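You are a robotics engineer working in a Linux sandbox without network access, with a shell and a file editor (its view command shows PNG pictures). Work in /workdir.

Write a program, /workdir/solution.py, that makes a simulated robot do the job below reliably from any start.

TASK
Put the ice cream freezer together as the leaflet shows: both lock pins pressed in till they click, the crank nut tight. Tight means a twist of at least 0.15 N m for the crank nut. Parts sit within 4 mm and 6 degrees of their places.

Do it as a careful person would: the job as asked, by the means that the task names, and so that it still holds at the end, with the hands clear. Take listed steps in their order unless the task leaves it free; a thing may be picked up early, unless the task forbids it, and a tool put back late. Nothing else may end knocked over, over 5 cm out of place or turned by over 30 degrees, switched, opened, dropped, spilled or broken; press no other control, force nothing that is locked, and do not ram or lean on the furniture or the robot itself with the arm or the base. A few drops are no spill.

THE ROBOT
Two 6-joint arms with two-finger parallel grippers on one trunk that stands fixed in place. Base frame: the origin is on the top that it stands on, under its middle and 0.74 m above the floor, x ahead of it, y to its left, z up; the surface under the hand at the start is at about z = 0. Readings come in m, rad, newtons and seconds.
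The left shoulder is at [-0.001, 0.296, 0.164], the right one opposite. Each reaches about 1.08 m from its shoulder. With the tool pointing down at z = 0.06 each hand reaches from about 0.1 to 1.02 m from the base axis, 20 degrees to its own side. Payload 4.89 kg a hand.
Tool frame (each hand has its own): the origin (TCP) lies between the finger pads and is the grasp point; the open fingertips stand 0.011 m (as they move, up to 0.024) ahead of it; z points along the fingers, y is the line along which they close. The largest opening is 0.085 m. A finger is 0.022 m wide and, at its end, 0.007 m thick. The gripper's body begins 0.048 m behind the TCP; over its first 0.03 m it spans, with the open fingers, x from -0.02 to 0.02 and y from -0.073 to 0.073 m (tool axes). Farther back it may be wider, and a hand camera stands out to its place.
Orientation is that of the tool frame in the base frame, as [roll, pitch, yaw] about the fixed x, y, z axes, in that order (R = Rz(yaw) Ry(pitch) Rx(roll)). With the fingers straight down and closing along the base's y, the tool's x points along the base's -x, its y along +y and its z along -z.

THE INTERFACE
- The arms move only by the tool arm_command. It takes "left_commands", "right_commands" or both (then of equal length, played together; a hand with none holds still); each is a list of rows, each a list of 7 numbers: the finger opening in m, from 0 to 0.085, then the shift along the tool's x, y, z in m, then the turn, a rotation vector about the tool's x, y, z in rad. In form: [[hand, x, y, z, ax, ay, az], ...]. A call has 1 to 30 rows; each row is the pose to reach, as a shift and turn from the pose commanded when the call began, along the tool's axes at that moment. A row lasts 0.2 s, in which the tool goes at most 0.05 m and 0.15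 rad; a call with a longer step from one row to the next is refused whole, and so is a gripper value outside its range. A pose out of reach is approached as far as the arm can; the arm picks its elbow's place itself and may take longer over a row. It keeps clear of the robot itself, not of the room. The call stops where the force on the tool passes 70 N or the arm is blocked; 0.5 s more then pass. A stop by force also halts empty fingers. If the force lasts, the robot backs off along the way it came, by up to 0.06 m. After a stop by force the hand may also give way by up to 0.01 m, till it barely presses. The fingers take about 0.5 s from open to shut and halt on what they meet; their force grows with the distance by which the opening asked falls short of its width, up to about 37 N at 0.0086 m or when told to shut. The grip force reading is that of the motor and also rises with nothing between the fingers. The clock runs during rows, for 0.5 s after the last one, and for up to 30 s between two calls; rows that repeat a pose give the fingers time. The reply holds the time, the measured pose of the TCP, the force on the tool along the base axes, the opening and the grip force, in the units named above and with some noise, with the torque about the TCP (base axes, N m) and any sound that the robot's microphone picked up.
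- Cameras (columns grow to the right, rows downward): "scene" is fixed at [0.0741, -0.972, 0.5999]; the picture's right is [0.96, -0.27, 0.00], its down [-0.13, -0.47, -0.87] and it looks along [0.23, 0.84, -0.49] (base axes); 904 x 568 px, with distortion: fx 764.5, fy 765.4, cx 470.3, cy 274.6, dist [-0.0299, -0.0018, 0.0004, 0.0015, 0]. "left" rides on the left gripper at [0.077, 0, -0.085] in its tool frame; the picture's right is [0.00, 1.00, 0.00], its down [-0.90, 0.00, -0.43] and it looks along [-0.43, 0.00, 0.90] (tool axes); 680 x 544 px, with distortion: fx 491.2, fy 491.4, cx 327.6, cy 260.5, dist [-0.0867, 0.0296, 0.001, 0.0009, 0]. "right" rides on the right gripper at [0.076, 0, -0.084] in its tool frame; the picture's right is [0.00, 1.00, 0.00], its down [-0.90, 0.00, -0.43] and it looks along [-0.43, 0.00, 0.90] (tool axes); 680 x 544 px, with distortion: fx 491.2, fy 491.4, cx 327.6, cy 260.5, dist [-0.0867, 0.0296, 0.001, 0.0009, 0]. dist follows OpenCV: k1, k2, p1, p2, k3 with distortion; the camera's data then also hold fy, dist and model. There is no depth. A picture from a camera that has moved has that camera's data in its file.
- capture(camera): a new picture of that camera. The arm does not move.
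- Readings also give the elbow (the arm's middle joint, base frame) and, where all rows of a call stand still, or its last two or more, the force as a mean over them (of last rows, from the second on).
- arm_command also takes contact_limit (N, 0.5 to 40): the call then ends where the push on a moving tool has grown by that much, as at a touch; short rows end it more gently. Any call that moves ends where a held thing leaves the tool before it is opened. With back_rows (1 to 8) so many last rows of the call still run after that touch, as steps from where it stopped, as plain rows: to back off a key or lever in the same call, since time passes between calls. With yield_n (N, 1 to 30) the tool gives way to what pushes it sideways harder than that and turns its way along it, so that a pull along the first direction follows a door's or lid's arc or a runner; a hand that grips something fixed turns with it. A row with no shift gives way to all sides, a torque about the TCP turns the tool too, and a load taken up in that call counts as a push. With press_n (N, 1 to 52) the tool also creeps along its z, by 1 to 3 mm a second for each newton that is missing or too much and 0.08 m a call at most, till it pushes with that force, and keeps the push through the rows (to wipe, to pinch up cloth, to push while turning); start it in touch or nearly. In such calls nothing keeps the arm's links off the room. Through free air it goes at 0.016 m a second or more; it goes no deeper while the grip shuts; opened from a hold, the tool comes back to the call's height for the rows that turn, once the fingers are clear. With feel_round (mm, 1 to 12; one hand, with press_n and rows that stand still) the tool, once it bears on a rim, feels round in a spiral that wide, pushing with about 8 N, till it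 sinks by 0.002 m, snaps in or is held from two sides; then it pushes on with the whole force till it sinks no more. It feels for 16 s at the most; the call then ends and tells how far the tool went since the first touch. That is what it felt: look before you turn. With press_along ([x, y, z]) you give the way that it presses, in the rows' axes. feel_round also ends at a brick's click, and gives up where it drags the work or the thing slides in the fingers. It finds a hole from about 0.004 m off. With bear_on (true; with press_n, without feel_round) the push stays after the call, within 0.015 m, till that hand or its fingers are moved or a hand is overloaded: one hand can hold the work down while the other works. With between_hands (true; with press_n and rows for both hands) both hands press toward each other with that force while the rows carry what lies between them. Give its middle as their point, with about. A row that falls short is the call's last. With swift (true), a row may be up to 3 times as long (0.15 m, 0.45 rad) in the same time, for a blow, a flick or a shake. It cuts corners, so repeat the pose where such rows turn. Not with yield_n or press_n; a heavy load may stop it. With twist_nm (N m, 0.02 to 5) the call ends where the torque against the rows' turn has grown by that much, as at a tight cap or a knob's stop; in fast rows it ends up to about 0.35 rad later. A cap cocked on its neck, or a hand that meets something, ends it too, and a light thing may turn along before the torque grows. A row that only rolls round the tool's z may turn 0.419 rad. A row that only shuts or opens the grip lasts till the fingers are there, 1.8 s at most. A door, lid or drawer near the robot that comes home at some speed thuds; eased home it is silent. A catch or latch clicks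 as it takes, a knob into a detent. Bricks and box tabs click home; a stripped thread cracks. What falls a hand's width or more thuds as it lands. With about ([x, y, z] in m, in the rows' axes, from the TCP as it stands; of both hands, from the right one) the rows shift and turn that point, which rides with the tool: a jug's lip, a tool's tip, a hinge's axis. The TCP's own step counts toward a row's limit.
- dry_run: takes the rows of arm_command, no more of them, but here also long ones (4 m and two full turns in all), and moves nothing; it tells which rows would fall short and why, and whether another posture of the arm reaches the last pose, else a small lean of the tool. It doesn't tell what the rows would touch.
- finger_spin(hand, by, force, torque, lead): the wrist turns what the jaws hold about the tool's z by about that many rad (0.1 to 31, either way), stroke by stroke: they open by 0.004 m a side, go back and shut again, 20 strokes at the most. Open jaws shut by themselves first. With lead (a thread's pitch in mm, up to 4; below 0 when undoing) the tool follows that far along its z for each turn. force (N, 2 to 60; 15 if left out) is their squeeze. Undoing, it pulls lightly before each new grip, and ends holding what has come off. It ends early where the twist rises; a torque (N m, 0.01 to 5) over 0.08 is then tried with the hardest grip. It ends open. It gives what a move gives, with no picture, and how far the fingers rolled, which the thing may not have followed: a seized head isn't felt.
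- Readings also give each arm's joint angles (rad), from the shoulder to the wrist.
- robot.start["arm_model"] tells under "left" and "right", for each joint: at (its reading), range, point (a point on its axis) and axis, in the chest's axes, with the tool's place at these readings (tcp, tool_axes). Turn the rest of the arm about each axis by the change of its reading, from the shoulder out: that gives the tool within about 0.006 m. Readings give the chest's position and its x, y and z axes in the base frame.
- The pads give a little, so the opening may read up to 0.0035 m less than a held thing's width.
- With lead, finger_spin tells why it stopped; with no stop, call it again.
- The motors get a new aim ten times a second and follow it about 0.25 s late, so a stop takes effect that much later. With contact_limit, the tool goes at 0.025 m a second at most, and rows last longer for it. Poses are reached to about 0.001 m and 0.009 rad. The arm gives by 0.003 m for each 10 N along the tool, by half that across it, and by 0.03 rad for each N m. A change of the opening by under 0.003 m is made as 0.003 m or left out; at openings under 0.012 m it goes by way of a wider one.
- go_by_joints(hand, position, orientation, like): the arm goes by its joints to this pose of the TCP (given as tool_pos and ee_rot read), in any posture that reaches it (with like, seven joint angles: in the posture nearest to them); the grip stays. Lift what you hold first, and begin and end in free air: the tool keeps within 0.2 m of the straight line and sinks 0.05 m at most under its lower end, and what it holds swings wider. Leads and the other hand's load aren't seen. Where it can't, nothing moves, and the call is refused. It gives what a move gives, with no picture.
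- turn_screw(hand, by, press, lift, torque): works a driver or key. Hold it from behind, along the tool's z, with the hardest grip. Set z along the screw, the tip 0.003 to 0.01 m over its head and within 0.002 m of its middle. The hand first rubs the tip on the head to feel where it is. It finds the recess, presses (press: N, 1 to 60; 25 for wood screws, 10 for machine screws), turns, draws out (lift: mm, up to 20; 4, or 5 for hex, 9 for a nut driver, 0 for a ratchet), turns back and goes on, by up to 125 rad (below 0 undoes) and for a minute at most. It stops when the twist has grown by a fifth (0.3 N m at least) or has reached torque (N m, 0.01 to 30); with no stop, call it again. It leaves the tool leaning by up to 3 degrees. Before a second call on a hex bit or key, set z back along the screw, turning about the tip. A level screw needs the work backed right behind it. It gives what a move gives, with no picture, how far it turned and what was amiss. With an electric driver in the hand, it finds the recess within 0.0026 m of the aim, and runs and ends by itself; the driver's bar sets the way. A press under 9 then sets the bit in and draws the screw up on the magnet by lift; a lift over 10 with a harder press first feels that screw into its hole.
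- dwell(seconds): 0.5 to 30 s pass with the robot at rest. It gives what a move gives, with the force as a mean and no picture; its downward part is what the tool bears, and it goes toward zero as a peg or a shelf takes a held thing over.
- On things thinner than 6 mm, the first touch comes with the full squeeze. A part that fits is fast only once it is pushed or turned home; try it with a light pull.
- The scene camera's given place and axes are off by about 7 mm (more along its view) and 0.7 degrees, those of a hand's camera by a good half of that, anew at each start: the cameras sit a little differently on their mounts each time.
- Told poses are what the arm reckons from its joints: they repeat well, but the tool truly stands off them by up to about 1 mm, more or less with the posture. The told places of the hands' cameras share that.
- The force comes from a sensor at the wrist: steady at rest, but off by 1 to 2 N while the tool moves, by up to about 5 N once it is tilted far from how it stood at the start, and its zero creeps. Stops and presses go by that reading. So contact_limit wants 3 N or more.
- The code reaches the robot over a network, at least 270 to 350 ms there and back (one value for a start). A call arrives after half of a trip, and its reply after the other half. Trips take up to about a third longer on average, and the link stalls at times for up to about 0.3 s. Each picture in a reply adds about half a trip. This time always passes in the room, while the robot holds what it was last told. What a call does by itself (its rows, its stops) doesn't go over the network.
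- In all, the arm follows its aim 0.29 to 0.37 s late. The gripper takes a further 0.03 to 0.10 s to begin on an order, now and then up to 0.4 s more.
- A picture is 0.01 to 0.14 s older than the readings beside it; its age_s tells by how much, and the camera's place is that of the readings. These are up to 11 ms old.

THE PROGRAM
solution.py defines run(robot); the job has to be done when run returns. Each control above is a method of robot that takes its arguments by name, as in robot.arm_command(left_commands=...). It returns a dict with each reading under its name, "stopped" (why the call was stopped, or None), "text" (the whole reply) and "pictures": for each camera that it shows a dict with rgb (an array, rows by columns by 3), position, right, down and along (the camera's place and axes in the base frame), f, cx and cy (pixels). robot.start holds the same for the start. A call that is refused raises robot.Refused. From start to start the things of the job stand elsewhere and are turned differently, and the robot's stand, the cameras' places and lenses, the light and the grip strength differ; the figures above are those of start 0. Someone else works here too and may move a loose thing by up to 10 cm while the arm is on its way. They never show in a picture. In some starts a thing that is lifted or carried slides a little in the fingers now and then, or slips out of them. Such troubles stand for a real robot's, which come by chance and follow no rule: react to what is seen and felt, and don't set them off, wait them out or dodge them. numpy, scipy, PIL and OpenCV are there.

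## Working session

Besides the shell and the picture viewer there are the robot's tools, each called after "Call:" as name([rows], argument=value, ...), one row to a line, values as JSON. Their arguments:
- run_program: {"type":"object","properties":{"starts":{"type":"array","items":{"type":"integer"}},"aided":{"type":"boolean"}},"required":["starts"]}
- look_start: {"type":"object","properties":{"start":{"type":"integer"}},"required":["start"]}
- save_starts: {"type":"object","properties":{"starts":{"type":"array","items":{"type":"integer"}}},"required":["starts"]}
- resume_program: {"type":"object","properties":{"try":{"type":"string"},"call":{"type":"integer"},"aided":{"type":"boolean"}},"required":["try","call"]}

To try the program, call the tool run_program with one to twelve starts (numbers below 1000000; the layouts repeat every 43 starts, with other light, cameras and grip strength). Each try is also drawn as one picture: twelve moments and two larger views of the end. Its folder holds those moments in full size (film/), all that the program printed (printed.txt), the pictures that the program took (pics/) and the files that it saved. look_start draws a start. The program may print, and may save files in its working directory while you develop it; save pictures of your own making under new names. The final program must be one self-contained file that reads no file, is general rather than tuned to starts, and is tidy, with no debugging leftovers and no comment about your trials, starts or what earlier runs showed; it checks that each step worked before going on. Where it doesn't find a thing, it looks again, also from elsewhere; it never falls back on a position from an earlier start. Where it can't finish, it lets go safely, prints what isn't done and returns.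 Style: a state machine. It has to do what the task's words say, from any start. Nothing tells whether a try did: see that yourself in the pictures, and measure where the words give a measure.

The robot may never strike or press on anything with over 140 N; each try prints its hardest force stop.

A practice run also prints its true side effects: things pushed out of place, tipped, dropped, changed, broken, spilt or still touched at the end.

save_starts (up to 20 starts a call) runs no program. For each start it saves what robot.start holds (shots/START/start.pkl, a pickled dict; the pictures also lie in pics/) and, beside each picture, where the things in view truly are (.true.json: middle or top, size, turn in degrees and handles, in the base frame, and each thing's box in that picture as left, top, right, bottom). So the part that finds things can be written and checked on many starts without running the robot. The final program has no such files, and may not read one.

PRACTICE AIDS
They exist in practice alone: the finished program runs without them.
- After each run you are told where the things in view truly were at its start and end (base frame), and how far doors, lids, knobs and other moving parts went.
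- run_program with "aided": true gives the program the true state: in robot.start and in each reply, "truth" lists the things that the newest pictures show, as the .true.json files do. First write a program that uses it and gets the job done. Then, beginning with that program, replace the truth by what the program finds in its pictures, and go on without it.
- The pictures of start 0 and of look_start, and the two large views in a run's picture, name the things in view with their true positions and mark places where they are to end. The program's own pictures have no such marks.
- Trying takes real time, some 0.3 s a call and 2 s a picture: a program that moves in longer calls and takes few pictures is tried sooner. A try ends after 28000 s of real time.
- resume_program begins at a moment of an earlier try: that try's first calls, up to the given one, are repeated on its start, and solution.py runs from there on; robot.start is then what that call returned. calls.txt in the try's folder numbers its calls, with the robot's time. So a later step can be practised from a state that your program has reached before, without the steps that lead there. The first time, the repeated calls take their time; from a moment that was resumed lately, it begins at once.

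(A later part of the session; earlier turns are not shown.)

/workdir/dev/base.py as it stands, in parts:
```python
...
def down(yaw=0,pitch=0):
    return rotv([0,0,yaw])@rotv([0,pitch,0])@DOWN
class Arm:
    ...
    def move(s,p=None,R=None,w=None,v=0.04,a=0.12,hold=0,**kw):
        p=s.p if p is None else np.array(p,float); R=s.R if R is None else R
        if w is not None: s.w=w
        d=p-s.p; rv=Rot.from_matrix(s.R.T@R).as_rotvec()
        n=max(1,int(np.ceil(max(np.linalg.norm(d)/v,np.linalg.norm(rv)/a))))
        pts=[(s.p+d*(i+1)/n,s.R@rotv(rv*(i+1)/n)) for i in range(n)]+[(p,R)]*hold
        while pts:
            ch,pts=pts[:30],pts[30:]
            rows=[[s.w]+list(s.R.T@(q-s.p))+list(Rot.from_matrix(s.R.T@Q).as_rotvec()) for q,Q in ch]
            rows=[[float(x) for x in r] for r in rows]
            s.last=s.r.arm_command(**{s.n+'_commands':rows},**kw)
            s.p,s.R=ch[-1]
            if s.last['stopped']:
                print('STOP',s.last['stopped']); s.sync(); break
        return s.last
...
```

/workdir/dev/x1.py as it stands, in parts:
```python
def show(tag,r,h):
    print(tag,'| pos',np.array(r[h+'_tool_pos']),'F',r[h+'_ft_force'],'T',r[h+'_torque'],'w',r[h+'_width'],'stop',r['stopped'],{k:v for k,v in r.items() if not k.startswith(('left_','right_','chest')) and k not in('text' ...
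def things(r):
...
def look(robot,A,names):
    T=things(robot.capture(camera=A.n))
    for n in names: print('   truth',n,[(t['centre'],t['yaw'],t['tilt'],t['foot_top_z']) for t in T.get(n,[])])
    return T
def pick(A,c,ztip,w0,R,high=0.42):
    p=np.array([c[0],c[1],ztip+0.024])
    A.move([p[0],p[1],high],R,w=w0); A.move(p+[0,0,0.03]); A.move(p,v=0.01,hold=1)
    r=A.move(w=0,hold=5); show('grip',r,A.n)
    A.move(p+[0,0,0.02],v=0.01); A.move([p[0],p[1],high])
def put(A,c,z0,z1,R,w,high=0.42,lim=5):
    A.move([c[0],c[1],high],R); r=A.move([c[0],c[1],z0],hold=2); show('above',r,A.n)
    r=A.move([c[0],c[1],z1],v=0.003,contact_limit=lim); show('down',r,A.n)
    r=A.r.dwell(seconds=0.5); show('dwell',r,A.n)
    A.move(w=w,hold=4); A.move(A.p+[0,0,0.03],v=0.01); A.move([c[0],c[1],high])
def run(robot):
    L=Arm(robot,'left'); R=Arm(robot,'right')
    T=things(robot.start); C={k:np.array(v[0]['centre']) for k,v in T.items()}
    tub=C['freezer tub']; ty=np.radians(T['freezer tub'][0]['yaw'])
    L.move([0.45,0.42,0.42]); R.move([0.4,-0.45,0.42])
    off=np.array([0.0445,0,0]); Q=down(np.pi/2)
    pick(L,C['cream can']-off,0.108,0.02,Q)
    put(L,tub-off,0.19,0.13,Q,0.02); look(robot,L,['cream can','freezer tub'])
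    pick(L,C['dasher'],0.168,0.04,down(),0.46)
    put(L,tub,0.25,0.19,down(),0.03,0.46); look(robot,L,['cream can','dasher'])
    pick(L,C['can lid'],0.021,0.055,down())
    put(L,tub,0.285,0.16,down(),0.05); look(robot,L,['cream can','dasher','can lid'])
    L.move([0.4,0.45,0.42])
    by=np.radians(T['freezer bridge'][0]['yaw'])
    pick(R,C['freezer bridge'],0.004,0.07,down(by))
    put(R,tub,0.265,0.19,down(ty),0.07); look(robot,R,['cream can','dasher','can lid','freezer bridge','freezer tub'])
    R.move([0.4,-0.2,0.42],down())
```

```bash
cd /workdir && cut -c1-230 runs/009_start25/printed.txt; cat runs/009_start25/calls.txt | cut -c1-200
```

```text
grip | pos [0.4897 0.5083 0.1326] F [0.5, -1.2, -0.3] T [0.22, 0.1, 0.0] w 0.0032 stop None {'time_s': 14.9, "left joints allow a turn about the tool's z of": [4.014, -1.92]}
above | pos [0.3224 0.0857 0.1903] F [0.3, -0.4, -2.7] T [0.05, 0.13, -0.01] w 0.0032 stop None {'time_s': 24.5, "left joints allow a turn about the tool's z of": [5.061, -0.873]}
STOP stopped in row 16 (left hand): the force on the tool changed by as much as was asked; the commanded pose now lies on the row's line, as far along as the tool got
down | pos [0.3227 0.0858 0.1486] F [0.4, -0.5, -2.2] T [0.07, 0.16, 0.01] w 0.0032 stop stopped in row 16 (left hand): the force on the tool changed by as much as was asked; the commanded pose now lies on the row's line, as far a
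dwell | pos [0.3228 0.0858 0.1488] F [0.1, -0.5, -2.4] T [0.06, 0.11, 0.01] w 0.0032 stop None {'time_s': 29.8}
   truth cream can [([0.366, 0.086, 0.08], 146.0, 0, [0.016, 0.144])]
   truth freezer tub [([0.367, 0.086, 0.094], -88.0, 0, [0.0, 0.187])]
grip | pos [0.3873 0.3894 0.1924] F [1.0, -0.7, -0.3] T [0.04, 0.14, -0.01] w 0.012 stop None {'time_s': 46.5, "left joints allow a turn about the tool's z of": [2.618, -3.316]}
above | pos [0.3672 0.0864 0.2496] F [0.0, 0.0, -1.1] T [-0.01, 0.01, 0.0] w 0.012 stop None {'time_s': 55.5, "left joints allow a turn about the tool's z of": [3.491, -2.443]}
STOP stopped in row 15 (left hand): the force on the tool changed by as much as was asked; the commanded pose now lies on the row's line, as far along as the tool got
down | pos [0.3675 0.0856 0.2124] F [0.1, -0.3, -0.2] T [0.04, 0.01, -0.01] w 0.012 stop stopped in row 15 (left hand): the force on the tool changed by as much as was asked; the commanded pose now lies on the row's line, as far a
dwell | pos [0.3675 0.0856 0.2124] F [0.1, -0.1, -0.4] T [0.03, 0.02, 0.0] w 0.012 stop None {'time_s': 60.6}
   truth cream can [([0.366, 0.086, 0.08], 146.0, 0, [0.016, 0.144])]
   truth dasher [([0.367, 0.086, 0.124], -99.0, 0, [0.02, 0.228])]
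grip | pos [0.2329 0.2955 0.1188] F [0.7, -0.7, -0.6] T [0.11, 0.1, 0.0] w 0.0 stop None {'time_s': 75.7, "left joints allow a turn about the tool's z of": [2.967, 0.0]}
above | pos [0.3662 0.0865 0.3591] F [0.5, -0.8, -1.0] T [0.09, 0.07, 0.01] w 0.0 stop None {'time_s': 84.5, "left joints allow a turn about the tool's z of": [3.491, -2.443]}
STOP stopped in row 9 (left hand): the force on the tool changed by as much as was asked; the commanded pose now lies on the row's line, as far along as the tool got
down | pos [0.3667 0.0866 0.2518] F [-0.2, -0.7, 0.1] T [0.13, 0.01, 0.01] w 0.0 stop stopped in row 9 (left hand): the force on the tool changed by as much as was asked; the commanded pose now lies on the row's line, as far along
dwell | pos [0.3667 0.0865 0.2518] F [0.1, -0.9, -0.8] T [0.14, 0.02, 0.0] w 0.0 stop None {'time_s': 95.2}
   truth cream can [([0.366, 0.085, 0.08], 146.0, 0, [0.016, 0.144])]
   truth dasher [([0.367, 0.085, 0.124], -97.0, 0, [0.02, 0.228])]
   truth can lid [([0.234, 0.296, 0.015], 80.0, 0, [0.0, 0.03])]
grip | pos [ 0.4991 -0.2053  0.0281] F [-0.8, -0.4, 0.7] T [0.06, -0.09, 0.01] w 0.05 stop None {'time_s': 115.2, "right joints allow a turn about the tool's z of": [1.571, -4.363]}
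STOP stopped in row 10 (right hand): the held thing left the tool; the commanded pose is now the measured one
above | pos [0.3671 0.0855 0.2649] F [0.1, 0.0, 0.5] T [0.0, 0.03, 0.03] w 0.0 stop None {'time_s': 124.1, "right joints allow a turn about the tool's z of": [0.698, -5.236]}
STOP stopped in row 7 (right hand): the force on the tool changed by as much as was asked; the commanded pose now lies on the row's line, as far along as the tool got
down | pos [0.3671 0.0856 0.2517] F [-0.2, 0.0, 1.5] T [0.0, -0.03, 0.02] w 0.0 stop stopped in row 7 (right hand): the force on the tool changed by as much as was asked; the commanded pose now lies on the row's line, as far along
dwell | pos [0.3671 0.0856 0.2517] F [-0.2, -0.1, 1.0] T [0.0, -0.02, 0.02] w 0.0 stop None {'time_s': 127.7}
   truth cream can [([0.366, 0.085, 0.08], 146.0, 0, [0.016, 0.144])]
   truth dasher [([0.366, 0.084, 0.124], -92.0, 0, [0.02, 0.228])]
   truth can lid [([0.234, 0.296, 0.015], 80.0, 0, [0.0, 0.03])]
   truth freezer bridge [([0.493, -0.208, 0.009], -55.0, 0, [0.0, 0.018])]
   truth freezer tub [([0.367, 0.086, 0.094], -88.0, 0, [0.0, 0.187])]
1 2.3 s arm_command
2 4.5 s arm_command
3 8.2 s arm_command
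4 10.6 s arm_command
5 12.3 s arm_command
6 14.9 s arm_command
7 16.2 s arm_command
8 18.6 s arm_command
9 21.9 s arm_command
10 24.5 s arm_command
11 28.5 s arm_command
12 29.8 s dwell
13 32.0 s arm_command
14 33.5 s arm_command
15 35.9 s arm_command
16 36.2 s capture
17 40.1 s arm_command
18 42.2 s arm_command
19 44.0 s arm_command
20 46.5 s arm_command
21 48.1 s arm_command
22 50.4 s arm_command
23 53.0 s arm_command
24 55.5 s arm_command
25 59.3 s arm_command
26 60.6 s dwell
27 62.7 s arm_command
28 64.3 s arm_command
29 66.4 s arm_command
30 66.7 s capture
31 69.4 s arm_command
32 72.0 s arm_command
33 73.1 s arm_command
34 75.7 s arm_command
35 77.2 s arm_command
36 80.0 s arm_command
37 82.4 s arm_command
38 84.5 s arm_command
39 91.5 s arm_command
40 94.0 s arm_command
41 95.2 s dwell
42 98.0 s arm_command
43 99.7 s arm_command
44 101.5 s arm_command
45 101.9 s capture
46 105.0 s arm_command
47 108.2 s arm_command
48 111.1 s arm_command
49 112.8 s arm_command
50 115.2 s arm_command
51 116.5 s arm_command
52 119.4 s arm_command
53 122.0 s arm_command
54 124.1 s arm_command
55 126.4 s arm_command
56 127.7 s dwell
57 130.1 s arm_command
58 131.7 s arm_command
59 133.4 s arm_command
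60 133.7 s capture
61 137.4 s arm_command
```

View /workdir/runs/009_start25/film.png

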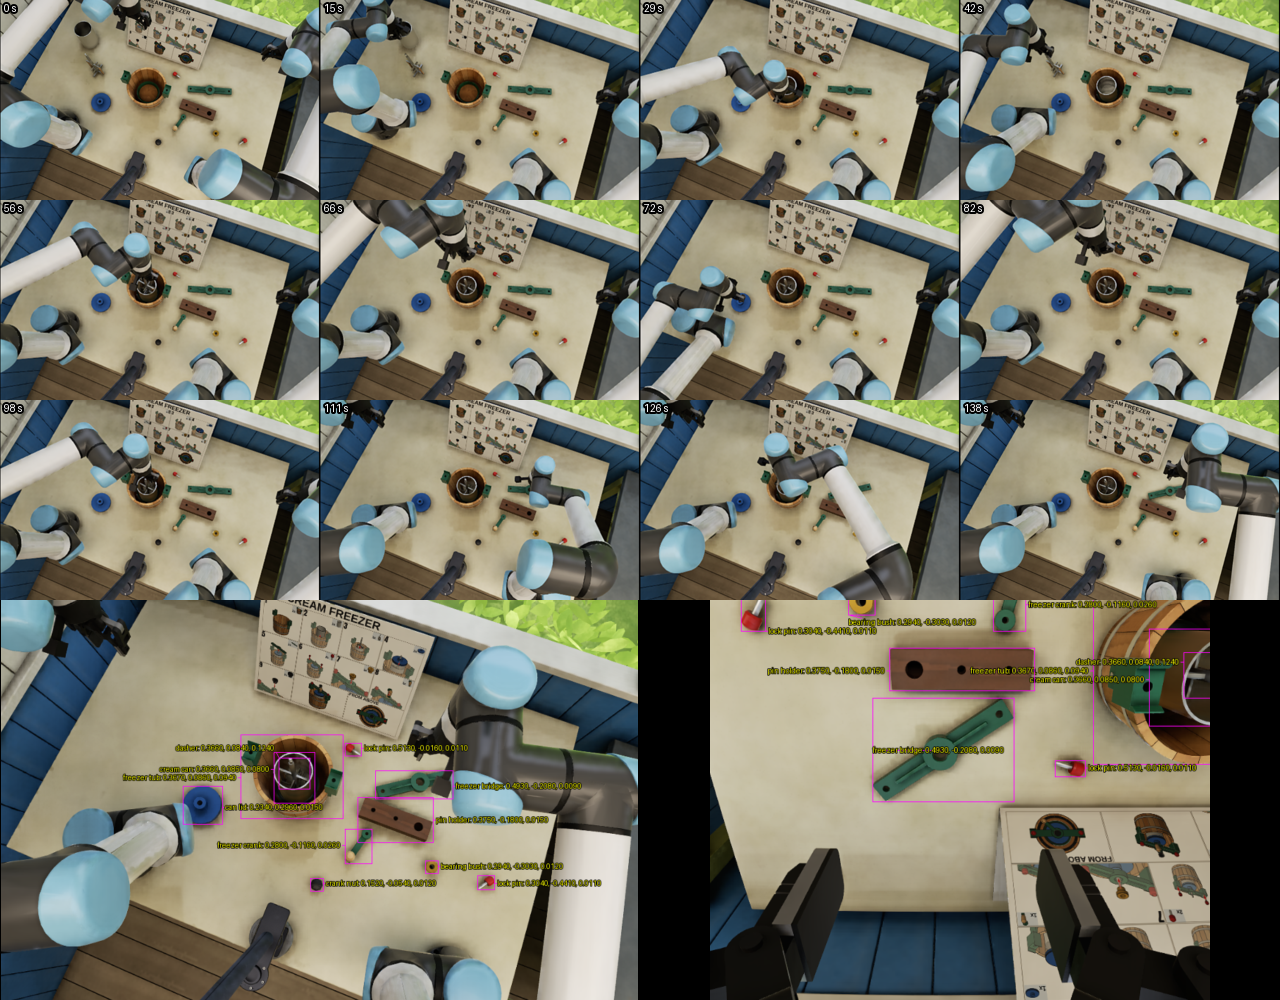

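```bash
cd /workdir && python - <<'E'
s=open('dev/x1.py').read()
i=s.index('def run(robot):')
head=s[:i].replace("{k:v for k,v in r.items() if not k.startswith(('left_','right_','chest')) and k not in('text','truth','pictures','stopped')}","{k:v for k,v in r.items() if not k.startswith(('left','right','chest','stopped')) and k not in('text','truth','pictures')}").replace("r['stopped']","(r['stopped'] or '')[:70]")
open('dev/xh.py','w').write(head)
open('dev/x2.py','w').write('''
def run(robot):
    L=Arm(robot,'left'); R=Arm(robot,'right')
    tub=np.array([0.3667,0.086,0]); ty=np.radians(-88)
    pick(L,[0.234,0.296],0.021,0.055,down(-1.2))
    put(L,tub,0.285,0.16,down(-1.2),0.05); look(robot,L,['cream can','dasher','can lid'])
    L.move([0.4,0.45,0.42])
    by=np.radians(-73)
    A=R; p=np.array([0.499,-0.205,0.028])
    A.move([p[0],p[1],0.42],down(by),w=0.07); A.move(p+[0,0,0.03]); A.move(p,v=0.01,hold=1)
    r=A.move(w=0,hold=5); show('grip',r,A.n)
    A.move(p+[0,0,0.02],v=0.01); r=A.move([p[0],p[1],0.42]); print(r['text'])
    if r['stopped']:
        print(robot.dwell(seconds=1)['text'])
        t=look(robot,R,['freezer bridge'])['freezer bridge'][0]
        pick(R,t['centre'],0.004,0.07,down(np.radians(t['yaw'])))
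    put(R,tub,0.275,0.19,down(ty),0.07); look(robot,R,['cream can','dasher','can lid','freezer bridge','freezer tub'])
    R.move([0.4,-0.2,0.42],down())
''')
E
sed -i "s/print('STOP',s.last\['stopped'\])/print('STOP',s.last['stopped'][:90])/" dev/base.py
cat dev/base.py dev/xh.py dev/x2.py > solution.py
```

```text
(no output)
```

Call:
resume_program(try="009_start25", call=29, aided=true)

```text
start 25: the program crashed; ended at 118 s after 23 calls; force stops 0; side effects: none; picture: runs/010_start25/film.png
truly, at the start (base frame, m): freezer tub middle [0.367, 0.086, 0.094], turned -88.0 degrees; cream can middle [0.534, 0.508, 0.064], turned 146.0 degrees; dasher middle [0.387, 0.39, 0.104], turned -98.0 degrees; can lid middle [0.234, 0.296, 0.015], turned 80.0 degrees; freezer bridge middle [0.499, -0.205, 0.009], turned -73.0 degrees; bearing bush middle [0.294, -0.303, 0.012], turned -10.0 degrees; freezer crank middle [0.28, -0.116, 0.026], turned 165.0 degrees; lock pin middle [0.513, -0.016, 0.011], turned -106.0 degrees; lock pin middle [0.304, -0.441, 0.011], turned 145.0 degrees; crank nut middle [0.152, -0.054, 0.012], turned -142.0 degrees; leaflet middle [0.681, 0.095, 0.133], turned -90.0 degrees; pin holder middle [0.375, -0.18, 0.015], turned -90.0 degrees
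truly, at the end (base frame, m): 
uth cream can [([0.366, 0.086, 0.08], 146.0, 0, [0.016, 0.144])]
   truth dasher [([0.366, 0.087, 0.124], -93.0, 0, [0.02, 0.228])]
   truth can lid [([0.234, 0.296, 0.015], 80.0, 0, [0.0, 0.03])]
grip | pos [ 0.4992 -0.2046  0.029 ] F [0.3, 0.6, 0.3] T [-0.06, 0.04, 0.06] w 0.05 stop  {'time_s': 111.2}
STOP stopped in row 10 (right hand): the held thing left the tool; the commanded pose is now th
time_s: 115.5
left_tool_pos: [0.399, 0.4501, 0.4198]
left_ee_rot: [3.138, 0.002, 1.944]
left_ft_force: [1.2, -1.3, -0.9]
left_torque: [0.19, 0.17, -0.02]
left_width: 0.05
left_finger_force: 0.0
left_joint angles: [-0.496, -0.4, 0.0, 1.696, 1.3, 1.569, -1.691]
left_elbow: [-0.0818, 0.3351, 0.555]
right_tool_pos: [0.4986, -0.2049, 0.4206]
right_ee_rot: [-3.14, 0.002, 1.867]
right_ft_force: [0.1, 0.3, -0.1]
right_torque: [-0.04, 0.03, 0.0]
right_width: 0.0
right_finger_force: 29.4
right_joint angles: [0.18, -0.035, 0.0, 1.415, 1.381, 1.573, 1.452]
right_elbow: [0.0439, -0.416, 0.589]
right joints allow a turn about the tool's z of: [1.571, -4.363]
chest position: [0.0001, 0.0, 0.164]
chest axes: [[1.0, 0.0, 0.0], [0.0, 1.0, 0.0], [0.0, 0.0, 1.0]]
heard: thud
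stopped in row 10 (right hand): the held thing left the tool; the commanded pose is now the measured one
time_s: 117.3
left_tool_pos: [0.399, 0.4501, 0.4198]
left_ee_rot: [3.138, 0.002, 1.944]
left_ft_force: [1.2, -1.4, -0.7]
left_mean force: [1.13, -1.56, -0.86]
left_torque: [0.21, 0.17, -0.02]
left_width: 0.05
left_finger_force: 0.1
left_joint angles: [-0.496, -0.4, 0.0, 1.696, 1.3, 1.569, -1.691]
left_elbow: [-0.0818, 0.3351, 0.555]
right_tool_pos: [0.4986, -0.205, 0.4205]
right_ee_rot: [-3.138, 0.002, 1.867]
right_ft_force: [0.1, 0.5, -0.4]
right_mean force: [0.15, 0.45, -0.24]
right_torque: [-0.06, 0.03, 0.0]
right_width: 0.0
right_finger_force: 28.9
right_joint angles: [0.18, -0.033, 0.0, 1.415, 1.379, 1.573, 1.452]
right_elbow: [0.0448, -0.4161, 0.5889]
chest position: [0.0001, 0.0, 0.164]
chest axes: [[1.0, 0.0, 0.0], [0.0, 1.0, 0.0], [0.0, 0.0, 1.0]]
   truth freezer bridge []
Traceback (most recent call last):
  File "solution.py", line 66, in run
    t=look(robot,R,['freezer bridge'])['freezer bridge'][0]
      ~~~~~~~~~~~~~~~~~~~~~~~~~~~~~~~~^^^^^^^^^^^^^^^^^^
KeyError: 'freezer bridge'
```

```bash
cd /workdir && head -12 runs/010_start25/printed.txt | cut -c1-200; ls runs/010_start25/pics runs/010_start25/film; cat runs/010_start25/calls.txt | tail -25
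```

```text
grip | pos [0.2343 0.2949 0.0625] F [0.0, -0.1, -0.2] T [0.02, 0.0, 0.01] w 0.0 stop  {'time_s': 76.8}
above | pos [0.3674 0.0858 0.3034] F [1.0, -1.3, -0.3] T [0.19, 0.14, 0.01] w 0.0 stop  {'time_s': 85.6}
STOP stopped in row 20 (left hand): the force on the tool changed by as much as was asked; the 
down | pos [0.3677 0.0856 0.2517] F [0.6, -1.5, 0.5] T [0.23, 0.14, 0.0] w 0.0 stop stopped in row 20 (left hand): the force on the tool changed by as muc {'time_s': 90.4}
dwell | pos [0.3677 0.0856 0.2517] F [0.7, -1.4, -0.2] T [0.21, 0.11, 0.0] w 0.0 stop  {'time_s': 91.7}
   truth cream can [([0.366, 0.086, 0.08], 146.0, 0, [0.016, 0.144])]
   truth dasher [([0.366, 0.087, 0.124], -93.0, 0, [0.02, 0.228])]
   truth can lid [([0.234, 0.296, 0.015], 80.0, 0, [0.0, 0.03])]
grip | pos [ 0.4992 -0.2046  0.029 ] F [0.3, 0.6, 0.3] T [-0.06, 0.04, 0.06] w 0.05 stop  {'time_s': 111.2}
STOP stopped in row 10 (right hand): the held thing left the tool; the commanded pose is now th
time_s: 115.5
left_tool_pos: [0.399, 0.4501, 0.4198]
runs/010_start25/film:
00_0s.png
01_15s.png
02_22s.png
03_36s.png
04_48s.png
05_61s.png
06_66s.png
07_78s.png
08_90s.png
09_101s.png
10_107s.png
11_118s.png

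runs/010_start25/pics:
059_left.json
059_left.png
071_right.json
071_right.png
28 64.3 s arm_command
29 66.4 s arm_command
30 69.6 s arm_command
31 72.3 s arm_command
32 73.9 s arm_command
33 76.8 s arm_command
34 78.4 s arm_command
35 81.1 s arm_command
36 83.5 s arm_command
37 85.6 s arm_command
38 90.4 s arm_command
39 91.7 s dwell
40 94.4 s arm_command
41 95.9 s arm_command
42 97.7 s arm_command
43 98.0 s capture
44 101.0 s arm_command
45 104.2 s arm_command
46 107.2 s arm_command
47 108.9 s arm_command
48 111.2 s arm_command
49 112.6 s arm_command
50 115.5 s arm_command
51 117.3 s dwell
52 117.6 s capture
```

View /workdir/runs/010_start25/film.png

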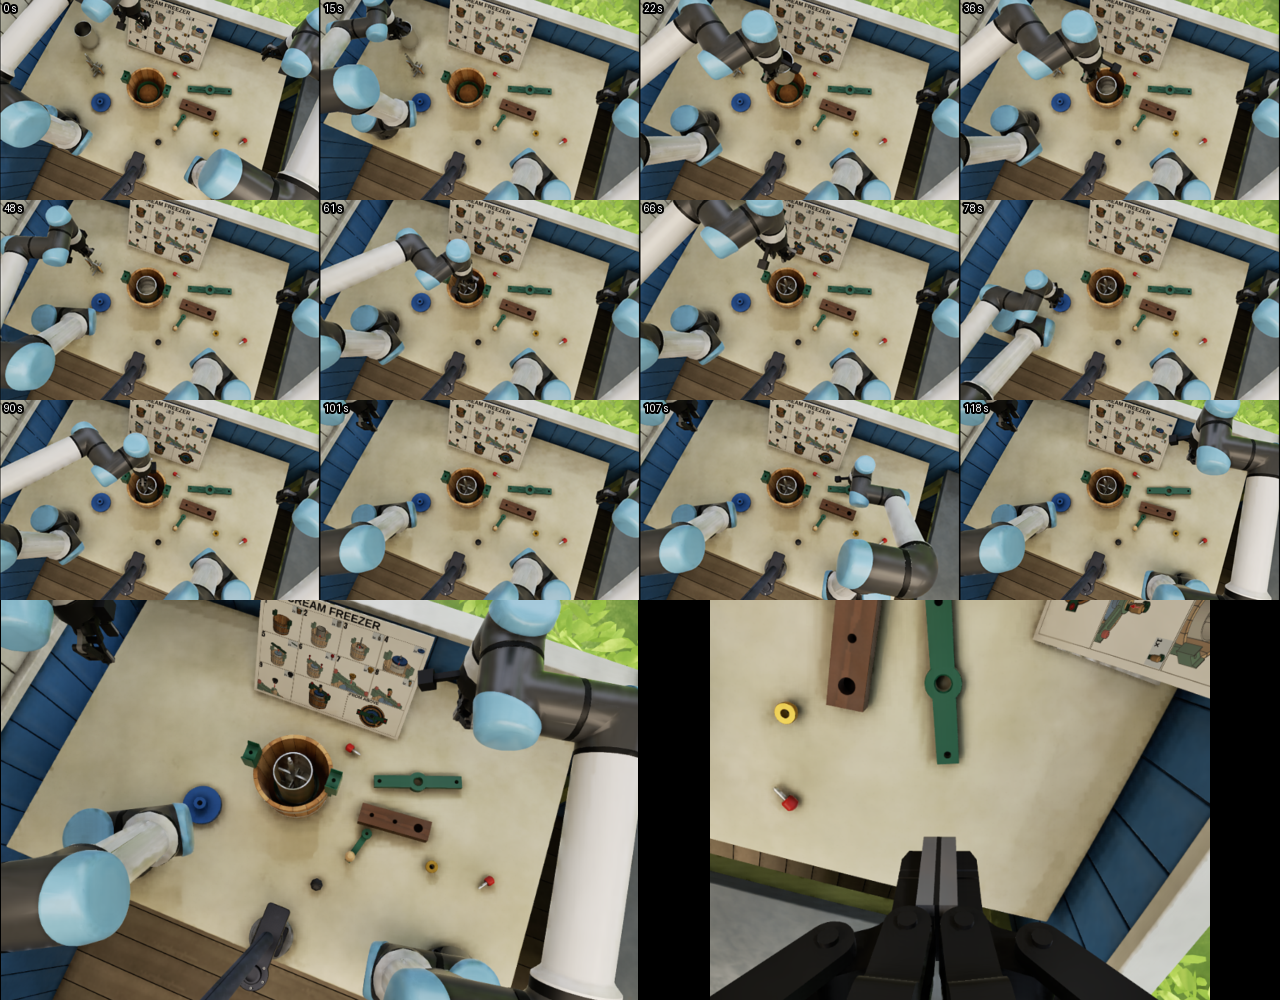

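```bash
cd /workdir && cat > dev/x2.py <<'E'
def run(robot):
    L=Arm(robot,'left'); R=Arm(robot,'right')
    tub=np.array([0.3667,0.086,0]); ty=np.radians(-88)
    # tilted fetch
    Q=down(np.pi-0.3,-0.35); c=np.array([0.234,0.296,0.018]); p=c-Q[:,2]*0.020
    L.move([0.35,0.33,0.4],down(2.0)); L.move(p+[0.03,0,0.15],Q,w=0.06); L.move(p+[0,0,0.04]); r=L.move(p,v=0.01,hold=1); show('at',r,'left'); print(p)
    r=L.move(w=0,hold=5); show('grip',r,'left')
    L.move(p+[0,0,0.03],v=0.01); d=np.array([0.13,0.06,0]); L.move(p+d+[0,0,0.03]); r=L.move(p+d-[0,0,0.005],v=0.003,contact_limit=4); show('set',r,'left')
    L.move(w=0.06,hold=4); L.move(L.p+[0,0,0.15]); L.move([0.36,0.356,0.25],down(2.0))
    t=look(robot,L,['can lid'])['can lid'][0]
    pick(L,t['centre'],0.021,0.055,down(2.0))
    put(L,tub,0.285,0.16,down(2.0),0.05); look(robot,L,['cream can','dasher','can lid'])
    L.move([0.4,0.45,0.42],down())
    t={'centre':[0.499,-0.205],'yaw':-73}
    for k in range(3):
        A=R; by=np.radians(t['yaw']); p=np.array([*t['centre'][:2],0.028])
        A.move([p[0],p[1],0.42],down(by),w=0.07); A.move(p+[0,0,0.03]); A.move(p,v=0.01,hold=1)
        r=A.move(w=0,hold=5); show('grip',r,A.n)
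        for z in np.arange(0.05,0.42,0.03):
            r=A.move([p[0],p[1],z]); show('lift',r,A.n)
            if r['stopped']: break
        if not r['stopped']: break
        A.move([0.45,-0.25,0.35],down(),w=0.07)
        t=look(robot,R,['freezer bridge'])['freezer bridge'][0]
    put(R,tub,0.275,0.19,down(ty),0.07); look(robot,R,['cream can','dasher','can lid','freezer bridge','freezer tub'])
    R.move([0.4,-0.2,0.42],down())
    look(robot,R,['cream can','dasher','can lid','freezer bridge','freezer tub'])
E
cat dev/base.py dev/xh.py dev/x2.py > solution.py
```

```text
(no output)
```

Call:
resume_program(try="009_start25", call=29, aided=true)

```text
start 25: the program ran to its end; ended at 180 s after 55 calls; force stops 0; side effects: none; picture: runs/011_start25/film.png
truly, at the start (base frame, m): freezer tub middle [0.367, 0.086, 0.094], turned -88.0 degrees; cream can middle [0.534, 0.508, 0.064], turned 146.0 degrees; dasher middle [0.387, 0.39, 0.104], turned -98.0 degrees; can lid middle [0.234, 0.296, 0.015], turned 80.0 degrees; freezer bridge middle [0.499, -0.205, 0.009], turned -73.0 degrees; bearing bush middle [0.294, -0.303, 0.012], turned -10.0 degrees; freezer crank middle [0.28, -0.116, 0.026], turned 165.0 degrees; lock pin middle [0.513, -0.016, 0.011], turned -106.0 degrees; lock pin middle [0.304, -0.441, 0.011], turned 145.0 degrees; crank nut middle [0.152, -0.054, 0.012], turned -142.0 degrees; leaflet middle [0.681, 0.095, 0.133], turned -90.0 degrees; pin holder middle [0.375, -0.18, 0.015], turned -90.0 degrees
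truly, at the end (base frame, m): freezer tub middle [0.367, 0.086, 0.094], turned -88.0 degrees; cream can middle [0.366, 0.086, 0.08], turned 146.0 degrees; dasher middle [0.367, 0.086, 0.124], turned -99.0 degrees; can lid middle [0.367, 0.085, 0.15], turned 80.0 degrees; freezer bridge middle [0.367, 0.086, 0.185], turned -88.0 degrees; bearing bush middle [0.294, -0.303, 0.012], turned -10.0 degrees; freezer crank middle [0.28, -0.116, 0.026], turned 165.0 degrees; lock pin middle [0.513, -0.016, 0.011], turned -106.0 degrees; lock pin middle [0.304, -0.441, 0.011], turned 145.0 degrees; crank nut middle [0.152, -0.054, 0.012], turned -142.0 degrees; pin holder middle [0.375, -0.18, 0.015], turned -90.0 degrees
_s': 143.9}
lift | pos [ 0.4989 -0.2047  0.0806] F [0.1, 0.4, -4.4] T [-0.05, 0.01, -0.02] w 0.05 stop  {'time_s': 145.0}
lift | pos [ 0.499  -0.2047  0.1102] F [0.0, 0.1, -4.8] T [-0.01, 0.02, 0.0] w 0.05 stop  {'time_s': 146.1}
lift | pos [ 0.4989 -0.2047  0.1403] F [-0.1, 0.0, -5.4] T [0.02, 0.0, 0.0] w 0.05 stop  {'time_s': 147.3}
lift | pos [ 0.4987 -0.2048  0.1708] F [-0.2, 0.1, -4.8] T [-0.04, -0.01, 0.01] w 0.05 stop  {'time_s': 148.5}
lift | pos [ 0.4984 -0.2048  0.2001] F [-0.2, 0.2, -4.8] T [-0.02, -0.02, 0.01] w 0.05 stop  {'time_s': 149.7}
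lift | pos [ 0.4987 -0.2047  0.2309] F [-0.1, 0.5, -5.1] T [-0.06, 0.0, 0.01] w 0.05 stop  {'time_s': 150.8}
lift | pos [ 0.4991 -0.2045  0.2602] F [0.1, 0.2, -4.8] T [0.0, 0.04, 0.01] w 0.05 stop  {'time_s': 151.9}
lift | pos [ 0.499  -0.2046  0.2904] F [-0.2, 0.0, -5.1] T [0.01, 0.0, 0.01] w 0.05 stop  {'time_s': 153.1}
lift | pos [ 0.4987 -0.2047  0.3202] F [0.3, 0.3, -5.2] T [-0.04, 0.06, 0.0] w 0.05 stop  {'time_s': 154.2}
lift | pos [ 0.499  -0.2047  0.3504] F [0.1, 0.0, -4.9] T [0.01, 0.03, 0.0] w 0.05 stop  {'time_s': 155.4}
lift | pos [ 0.4987 -0.2047  0.3803] F [0.1, 0.0, -5.1] T [0.0, 0.04, 0.0] w 0.05 stop  {'time_s': 156.5}
lift | pos [ 0.4991 -0.2047  0.4105] F [0.0, -0.3, -5.0] T [0.06, -0.01, -0.01] w 0.05 stop  {'time_s': 157.7}
above | pos [0.3667 0.0861 0.2754] F [0.3, 0.2, -4.5] T [0.0, 0.03, 0.03] w 0.05 stop  {'time_s': 162.3}
STOP stopped in row 27 (right hand): the force on the tool changed by as much as was asked; the
down | pos [0.3667 0.0866 0.2049] F [0.3, -0.1, -2.2] T [0.08, 0.01, 0.01] w 0.05 stop stopped in row 27 (right hand): the force on the tool changed by as mu {'time_s': 168.5}
dwell | pos [0.3668 0.0866 0.2049] F [0.4, 0.0, -2.9] T [0.05, 0.01, 0.01] w 0.05 stop  {'time_s': 169.8}
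   truth cream can [([0.366, 0.086, 0.08], 146.0, 0, [0.016, 0.144])]
   truth dasher [([0.367, 0.086, 0.124], -99.0, 0, [0.02, 0.228])]
   truth can lid [([0.367, 0.085, 0.15], 80.0, 0, [0.135, 0.165])]
   truth freezer bridge [([0.367, 0.086, 0.185], -88.0, 0, [0.176, 0.194])]
   truth freezer tub [([0.367, 0.086, 0.094], -88.0, 0, [0.0, 0.187])]
   truth cream can [([0.366, 0.086, 0.08], 146.0, 0, [0.016, 0.144])]
   truth dasher [([0.367, 0.086, 0.124], -99.0, 0, [0.02, 0.228])]
   truth can lid [([0.367, 0.085, 0.15], 80.0, 0, [0.135, 0.165])]
   truth freezer bridge [([0.367, 0.086, 0.185], -88.0, 0, [0.176, 0.194])]
   truth freezer tub [([0.367, 0.086, 0.094], -88.0, 0, [0.0, 0.187])]
```

```bash
cd /workdir && cut -c1-200 runs/011_start25/printed.txt
```

```text
at | pos [0.2409 0.2934 0.0368] F [0.3, -1.8, -0.6] T [0.23, 0.04, -0.11] w 0.0604 stop  {'time_s': 77.1}
[0.2406 0.294  0.0368]
grip | pos [0.2417 0.2932 0.0388] F [-0.2, -0.2, 7.1] T [-0.15, 0.0, -0.08] w 0.0316 stop  {'time_s': 79.9}
STOP stopped in row 12 (left hand): the force on the tool changed by as much as was asked; the 
set | pos [0.3712 0.3541 0.0386] F [0.8, -1.9, 0.2] T [0.21, 0.05, -0.1] w 0.0316 stop stopped in row 12 (left hand): the force on the tool changed by as muc {'time_s': 86.4}
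   truth can lid [([0.363, 0.357, 0.015], 80.0, 0, [0.0, 0.03])]
grip | pos [0.363  0.3559 0.0457] F [0.1, -0.9, -0.2] T [0.08, 0.05, -0.01] w 0.0304 stop  {'time_s': 102.5}
above | pos [0.3673 0.0852 0.2846] F [0.2, -0.6, -0.6] T [0.08, 0.05, -0.02] w 0.0304 stop  {'time_s': 111.3}
STOP stopped in row 8 (left hand): the force on the tool changed by as much as was asked; the c
down | pos [0.3676 0.0849 0.1806] F [0.9, -0.7, -0.4] T [0.15, 0.12, 0.01] w 0.0304 stop stopped in row 8 (left hand): the force on the tool changed by as much {'time_s': 120.6}
dwell | pos [0.3676 0.0849 0.1806] F [0.9, -0.8, -0.4] T [0.15, 0.12, 0.01] w 0.0304 stop  {'time_s': 121.9}
   truth cream can [([0.366, 0.086, 0.08], 146.0, 0, [0.016, 0.144])]
   truth dasher [([0.367, 0.086, 0.124], -99.0, 0, [0.02, 0.228])]
   truth can lid [([0.367, 0.085, 0.15], 80.0, 0, [0.135, 0.165])]
grip | pos [ 0.4987 -0.205   0.0286] F [-0.6, 0.1, 1.3] T [0.04, -0.05, 0.06] w 0.05 stop  {'time_s': 142.7}
lift | pos [ 0.4992 -0.2046  0.0511] F [-0.5, -0.2, -5.1] T [0.03, -0.06, -0.01] w 0.05 stop  {'time_s': 143.9}
lift | pos [ 0.4989 -0.2047  0.0806] F [0.1, 0.4, -4.4] T [-0.05, 0.01, -0.02] w 0.05 stop  {'time_s': 145.0}
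lift | pos [ 0.499  -0.2047  0.1102] F [0.0, 0.1, -4.8] T [-0.01, 0.02, 0.0] w 0.05 stop  {'time_s': 146.1}
lift | pos [ 0.4989 -0.2047  0.1403] F [-0.1, 0.0, -5.4] T [0.02, 0.0, 0.0] w 0.05 stop  {'time_s': 147.3}
lift | pos [ 0.4987 -0.2048  0.1708] F [-0.2, 0.1, -4.8] T [-0.04, -0.01, 0.01] w 0.05 stop  {'time_s': 148.5}
lift | pos [ 0.4984 -0.2048  0.2001] F [-0.2, 0.2, -4.8] T [-0.02, -0.02, 0.01] w 0.05 stop  {'time_s': 149.7}
lift | pos [ 0.4987 -0.2047  0.2309] F [-0.1, 0.5, -5.1] T [-0.06, 0.0, 0.01] w 0.05 stop  {'time_s': 150.8}
lift | pos [ 0.4991 -0.2045  0.2602] F [0.1, 0.2, -4.8] T [0.0, 0.04, 0.01] w 0.05 stop  {'time_s': 151.9}
lift | pos [ 0.499  -0.2046  0.2904] F [-0.2, 0.0, -5.1] T [0.01, 0.0, 0.01] w 0.05 stop  {'time_s': 153.1}
lift | pos [ 0.4987 -0.2047  0.3202] F [0.3, 0.3, -5.2] T [-0.04, 0.06, 0.0] w 0.05 stop  {'time_s': 154.2}
lift | pos [ 0.499  -0.2047  0.3504] F [0.1, 0.0, -4.9] T [0.01, 0.03, 0.0] w 0.05 stop  {'time_s': 155.4}
lift | pos [ 0.4987 -0.2047  0.3803] F [0.1, 0.0, -5.1] T [0.0, 0.04, 0.0] w 0.05 stop  {'time_s': 156.5}
lift | pos [ 0.4991 -0.2047  0.4105] F [0.0, -0.3, -5.0] T [0.06, -0.01, -0.01] w 0.05 stop  {'time_s': 157.7}
above | pos [0.3667 0.0861 0.2754] F [0.3, 0.2, -4.5] T [0.0, 0.03, 0.03] w 0.05 stop  {'time_s': 162.3}
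STOP stopped in row 27 (right hand): the force on the tool changed by as much as was asked; the
down | pos [0.3667 0.0866 0.2049] F [0.3, -0.1, -2.2] T [0.08, 0.01, 0.01] w 0.05 stop stopped in row 27 (right hand): the force on the tool changed by as mu {'time_s': 168.5}
dwell | pos [0.3668 0.0866 0.2049] F [0.4, 0.0, -2.9] T [0.05, 0.01, 0.01] w 0.05 stop  {'time_s': 169.8}
   truth cream can [([0.366, 0.086, 0.08], 146.0, 0, [0.016, 0.144])]
   truth dasher [([0.367, 0.086, 0.124], -99.0, 0, [0.02, 0.228])]
   truth can lid [([0.367, 0.085, 0.15], 80.0, 0, [0.135, 0.165])]
   truth freezer bridge [([0.367, 0.086, 0.185], -88.0, 0, [0.176, 0.194])]
   truth freezer tub [([0.367, 0.086, 0.094], -88.0, 0, [0.0, 0.187])]
   truth cream can [([0.366, 0.086, 0.08], 146.0, 0, [0.016, 0.144])]
   truth dasher [([0.367, 0.086, 0.124], -99.0, 0, [0.02, 0.228])]
   truth can lid [([0.367, 0.085, 0.15], 80.0, 0, [0.135, 0.165])]
   truth freezer bridge [([0.367, 0.086, 0.185], -88.0, 0, [0.176, 0.194])]
   truth freezer tub [([0.367, 0.086, 0.094], -88.0, 0, [0.0, 0.187])]
```

```bash
cd /workdir && grep -n "142\.\|143\." runs/011_start25/calls.txt; cat > dev/x3.py <<'E'
def run(robot):
    R=Arm(robot,'right'); R.w=0; A=R; p=A.p.copy()
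    for rep in range(3):
        A.move(p+[0,0,0.02],v=0.01); r=A.move([p[0],p[1],0.42]); show('fast',r,'right')
        if r['stopped']: return
        A.move(p+[0,0,0.02]); A.move(p,v=0.005)
E
cat dev/base.py dev/xh.py dev/x3.py > solution.py
```

```text
61:61 142.7 s arm_command
62:62 143.9 s arm_command
```

Call:
resume_program(try="011_start25", call=61)

```text
start 25: the program ran to its end; ended at 146 s after 2 calls; force stops 0; side effects: none; picture: runs/012_start25/film.png
truly, at the start (base frame, m): freezer tub middle [0.367, 0.086, 0.094], turned -88.0 degrees; cream can middle [0.534, 0.508, 0.064], turned 146.0 degrees; dasher middle [0.387, 0.39, 0.104], turned -98.0 degrees; can lid middle [0.234, 0.296, 0.015], turned 80.0 degrees; freezer bridge middle [0.499, -0.205, 0.009], turned -73.0 degrees; bearing bush middle [0.294, -0.303, 0.012], turned -10.0 degrees; freezer crank middle [0.28, -0.116, 0.026], turned 165.0 degrees; lock pin middle [0.513, -0.016, 0.011], turned -106.0 degrees; lock pin middle [0.304, -0.441, 0.011], turned 145.0 degrees; crank nut middle [0.152, -0.054, 0.012], turned -142.0 degrees; leaflet middle [0.681, 0.095, 0.133], turned -90.0 degrees; pin holder middle [0.375, -0.18, 0.015], turned -90.0 degrees
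truly, at the end (base frame, m): freezer tub middle [0.367, 0.086, 0.094], turned -88.0 degrees; cream can middle [0.366, 0.086, 0.08], turned 146.0 degrees; dasher middle [0.367, 0.086, 0.124], turned -99.0 degrees; can lid middle [0.367, 0.085, 0.15], turned 80.0 degrees; freezer bridge middle [0.491, -0.207, 0.009], turned -64.0 degrees; bearing bush middle [0.294, -0.303, 0.012], turned -10.0 degrees; freezer crank middle [0.28, -0.116, 0.026], turned 165.0 degrees; lock pin middle [0.513, -0.016, 0.011], turned -106.0 degrees; lock pin middle [0.304, -0.441, 0.011], turned 145.0 degrees; crank nut middle [0.152, -0.054, 0.012], turned -142.0 degrees; pin holder middle [0.375, -0.18, 0.015], turned -90.0 degrees; leaflet middle [0.681, 0.095, 0.133], turned -90.0 degrees
STOP stopped in row 5 (right hand): the held thing left the tool; the commanded pose is now the
fast | pos [ 0.4988 -0.2048  0.195 ] F [-0.2, 0.0, -0.5] T [0.02, -0.02, 0.0] w 0.0 stop stopped in row 5 (right hand): the held thing left the tool; the comma {'time_s': 145.8}
```

```bash
cd /workdir && cat > dev/x3.py <<'E'
def run(robot):
    R=Arm(robot,'right'); A=R
    for k,(z,v) in enumerate(((0.0235,0.02),(0.0235,0.04),(0.028,0.02),(0.028,0.04),(0.0235,0.04),(0.028,0.04))):
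        A.move([0.45,-0.25,0.35],down(),w=0.07)
        t=look(robot,R,['freezer bridge'])['freezer bridge'][0]
        by=np.radians(t['yaw']); p=np.array([*t['centre'][:2],z])
        A.move([p[0],p[1],0.1],down(by),w=0.06); A.move(p,v=0.01,hold=1)
        r=A.move(w=0,hold=5); print(z,v,r['right_finger_force'],r['right_width'])
        A.move(p+[0,0,0.02],v=0.01); r=A.move([p[0],p[1],0.3],v=v); show('lift',r,'right')
        if r['stopped']: continue
        A.move(p+[0,0,0.02],v=0.02); r=A.move(p-[0,0,0.004],v=0.003,contact_limit=6); show('down',r,'right'); A.move(w=0.07,hold=3); A.move(p+[0,0,0.1])
E
cat dev/base.py dev/xh.py dev/x3.py > solution.py
```

```text
(no output)
```

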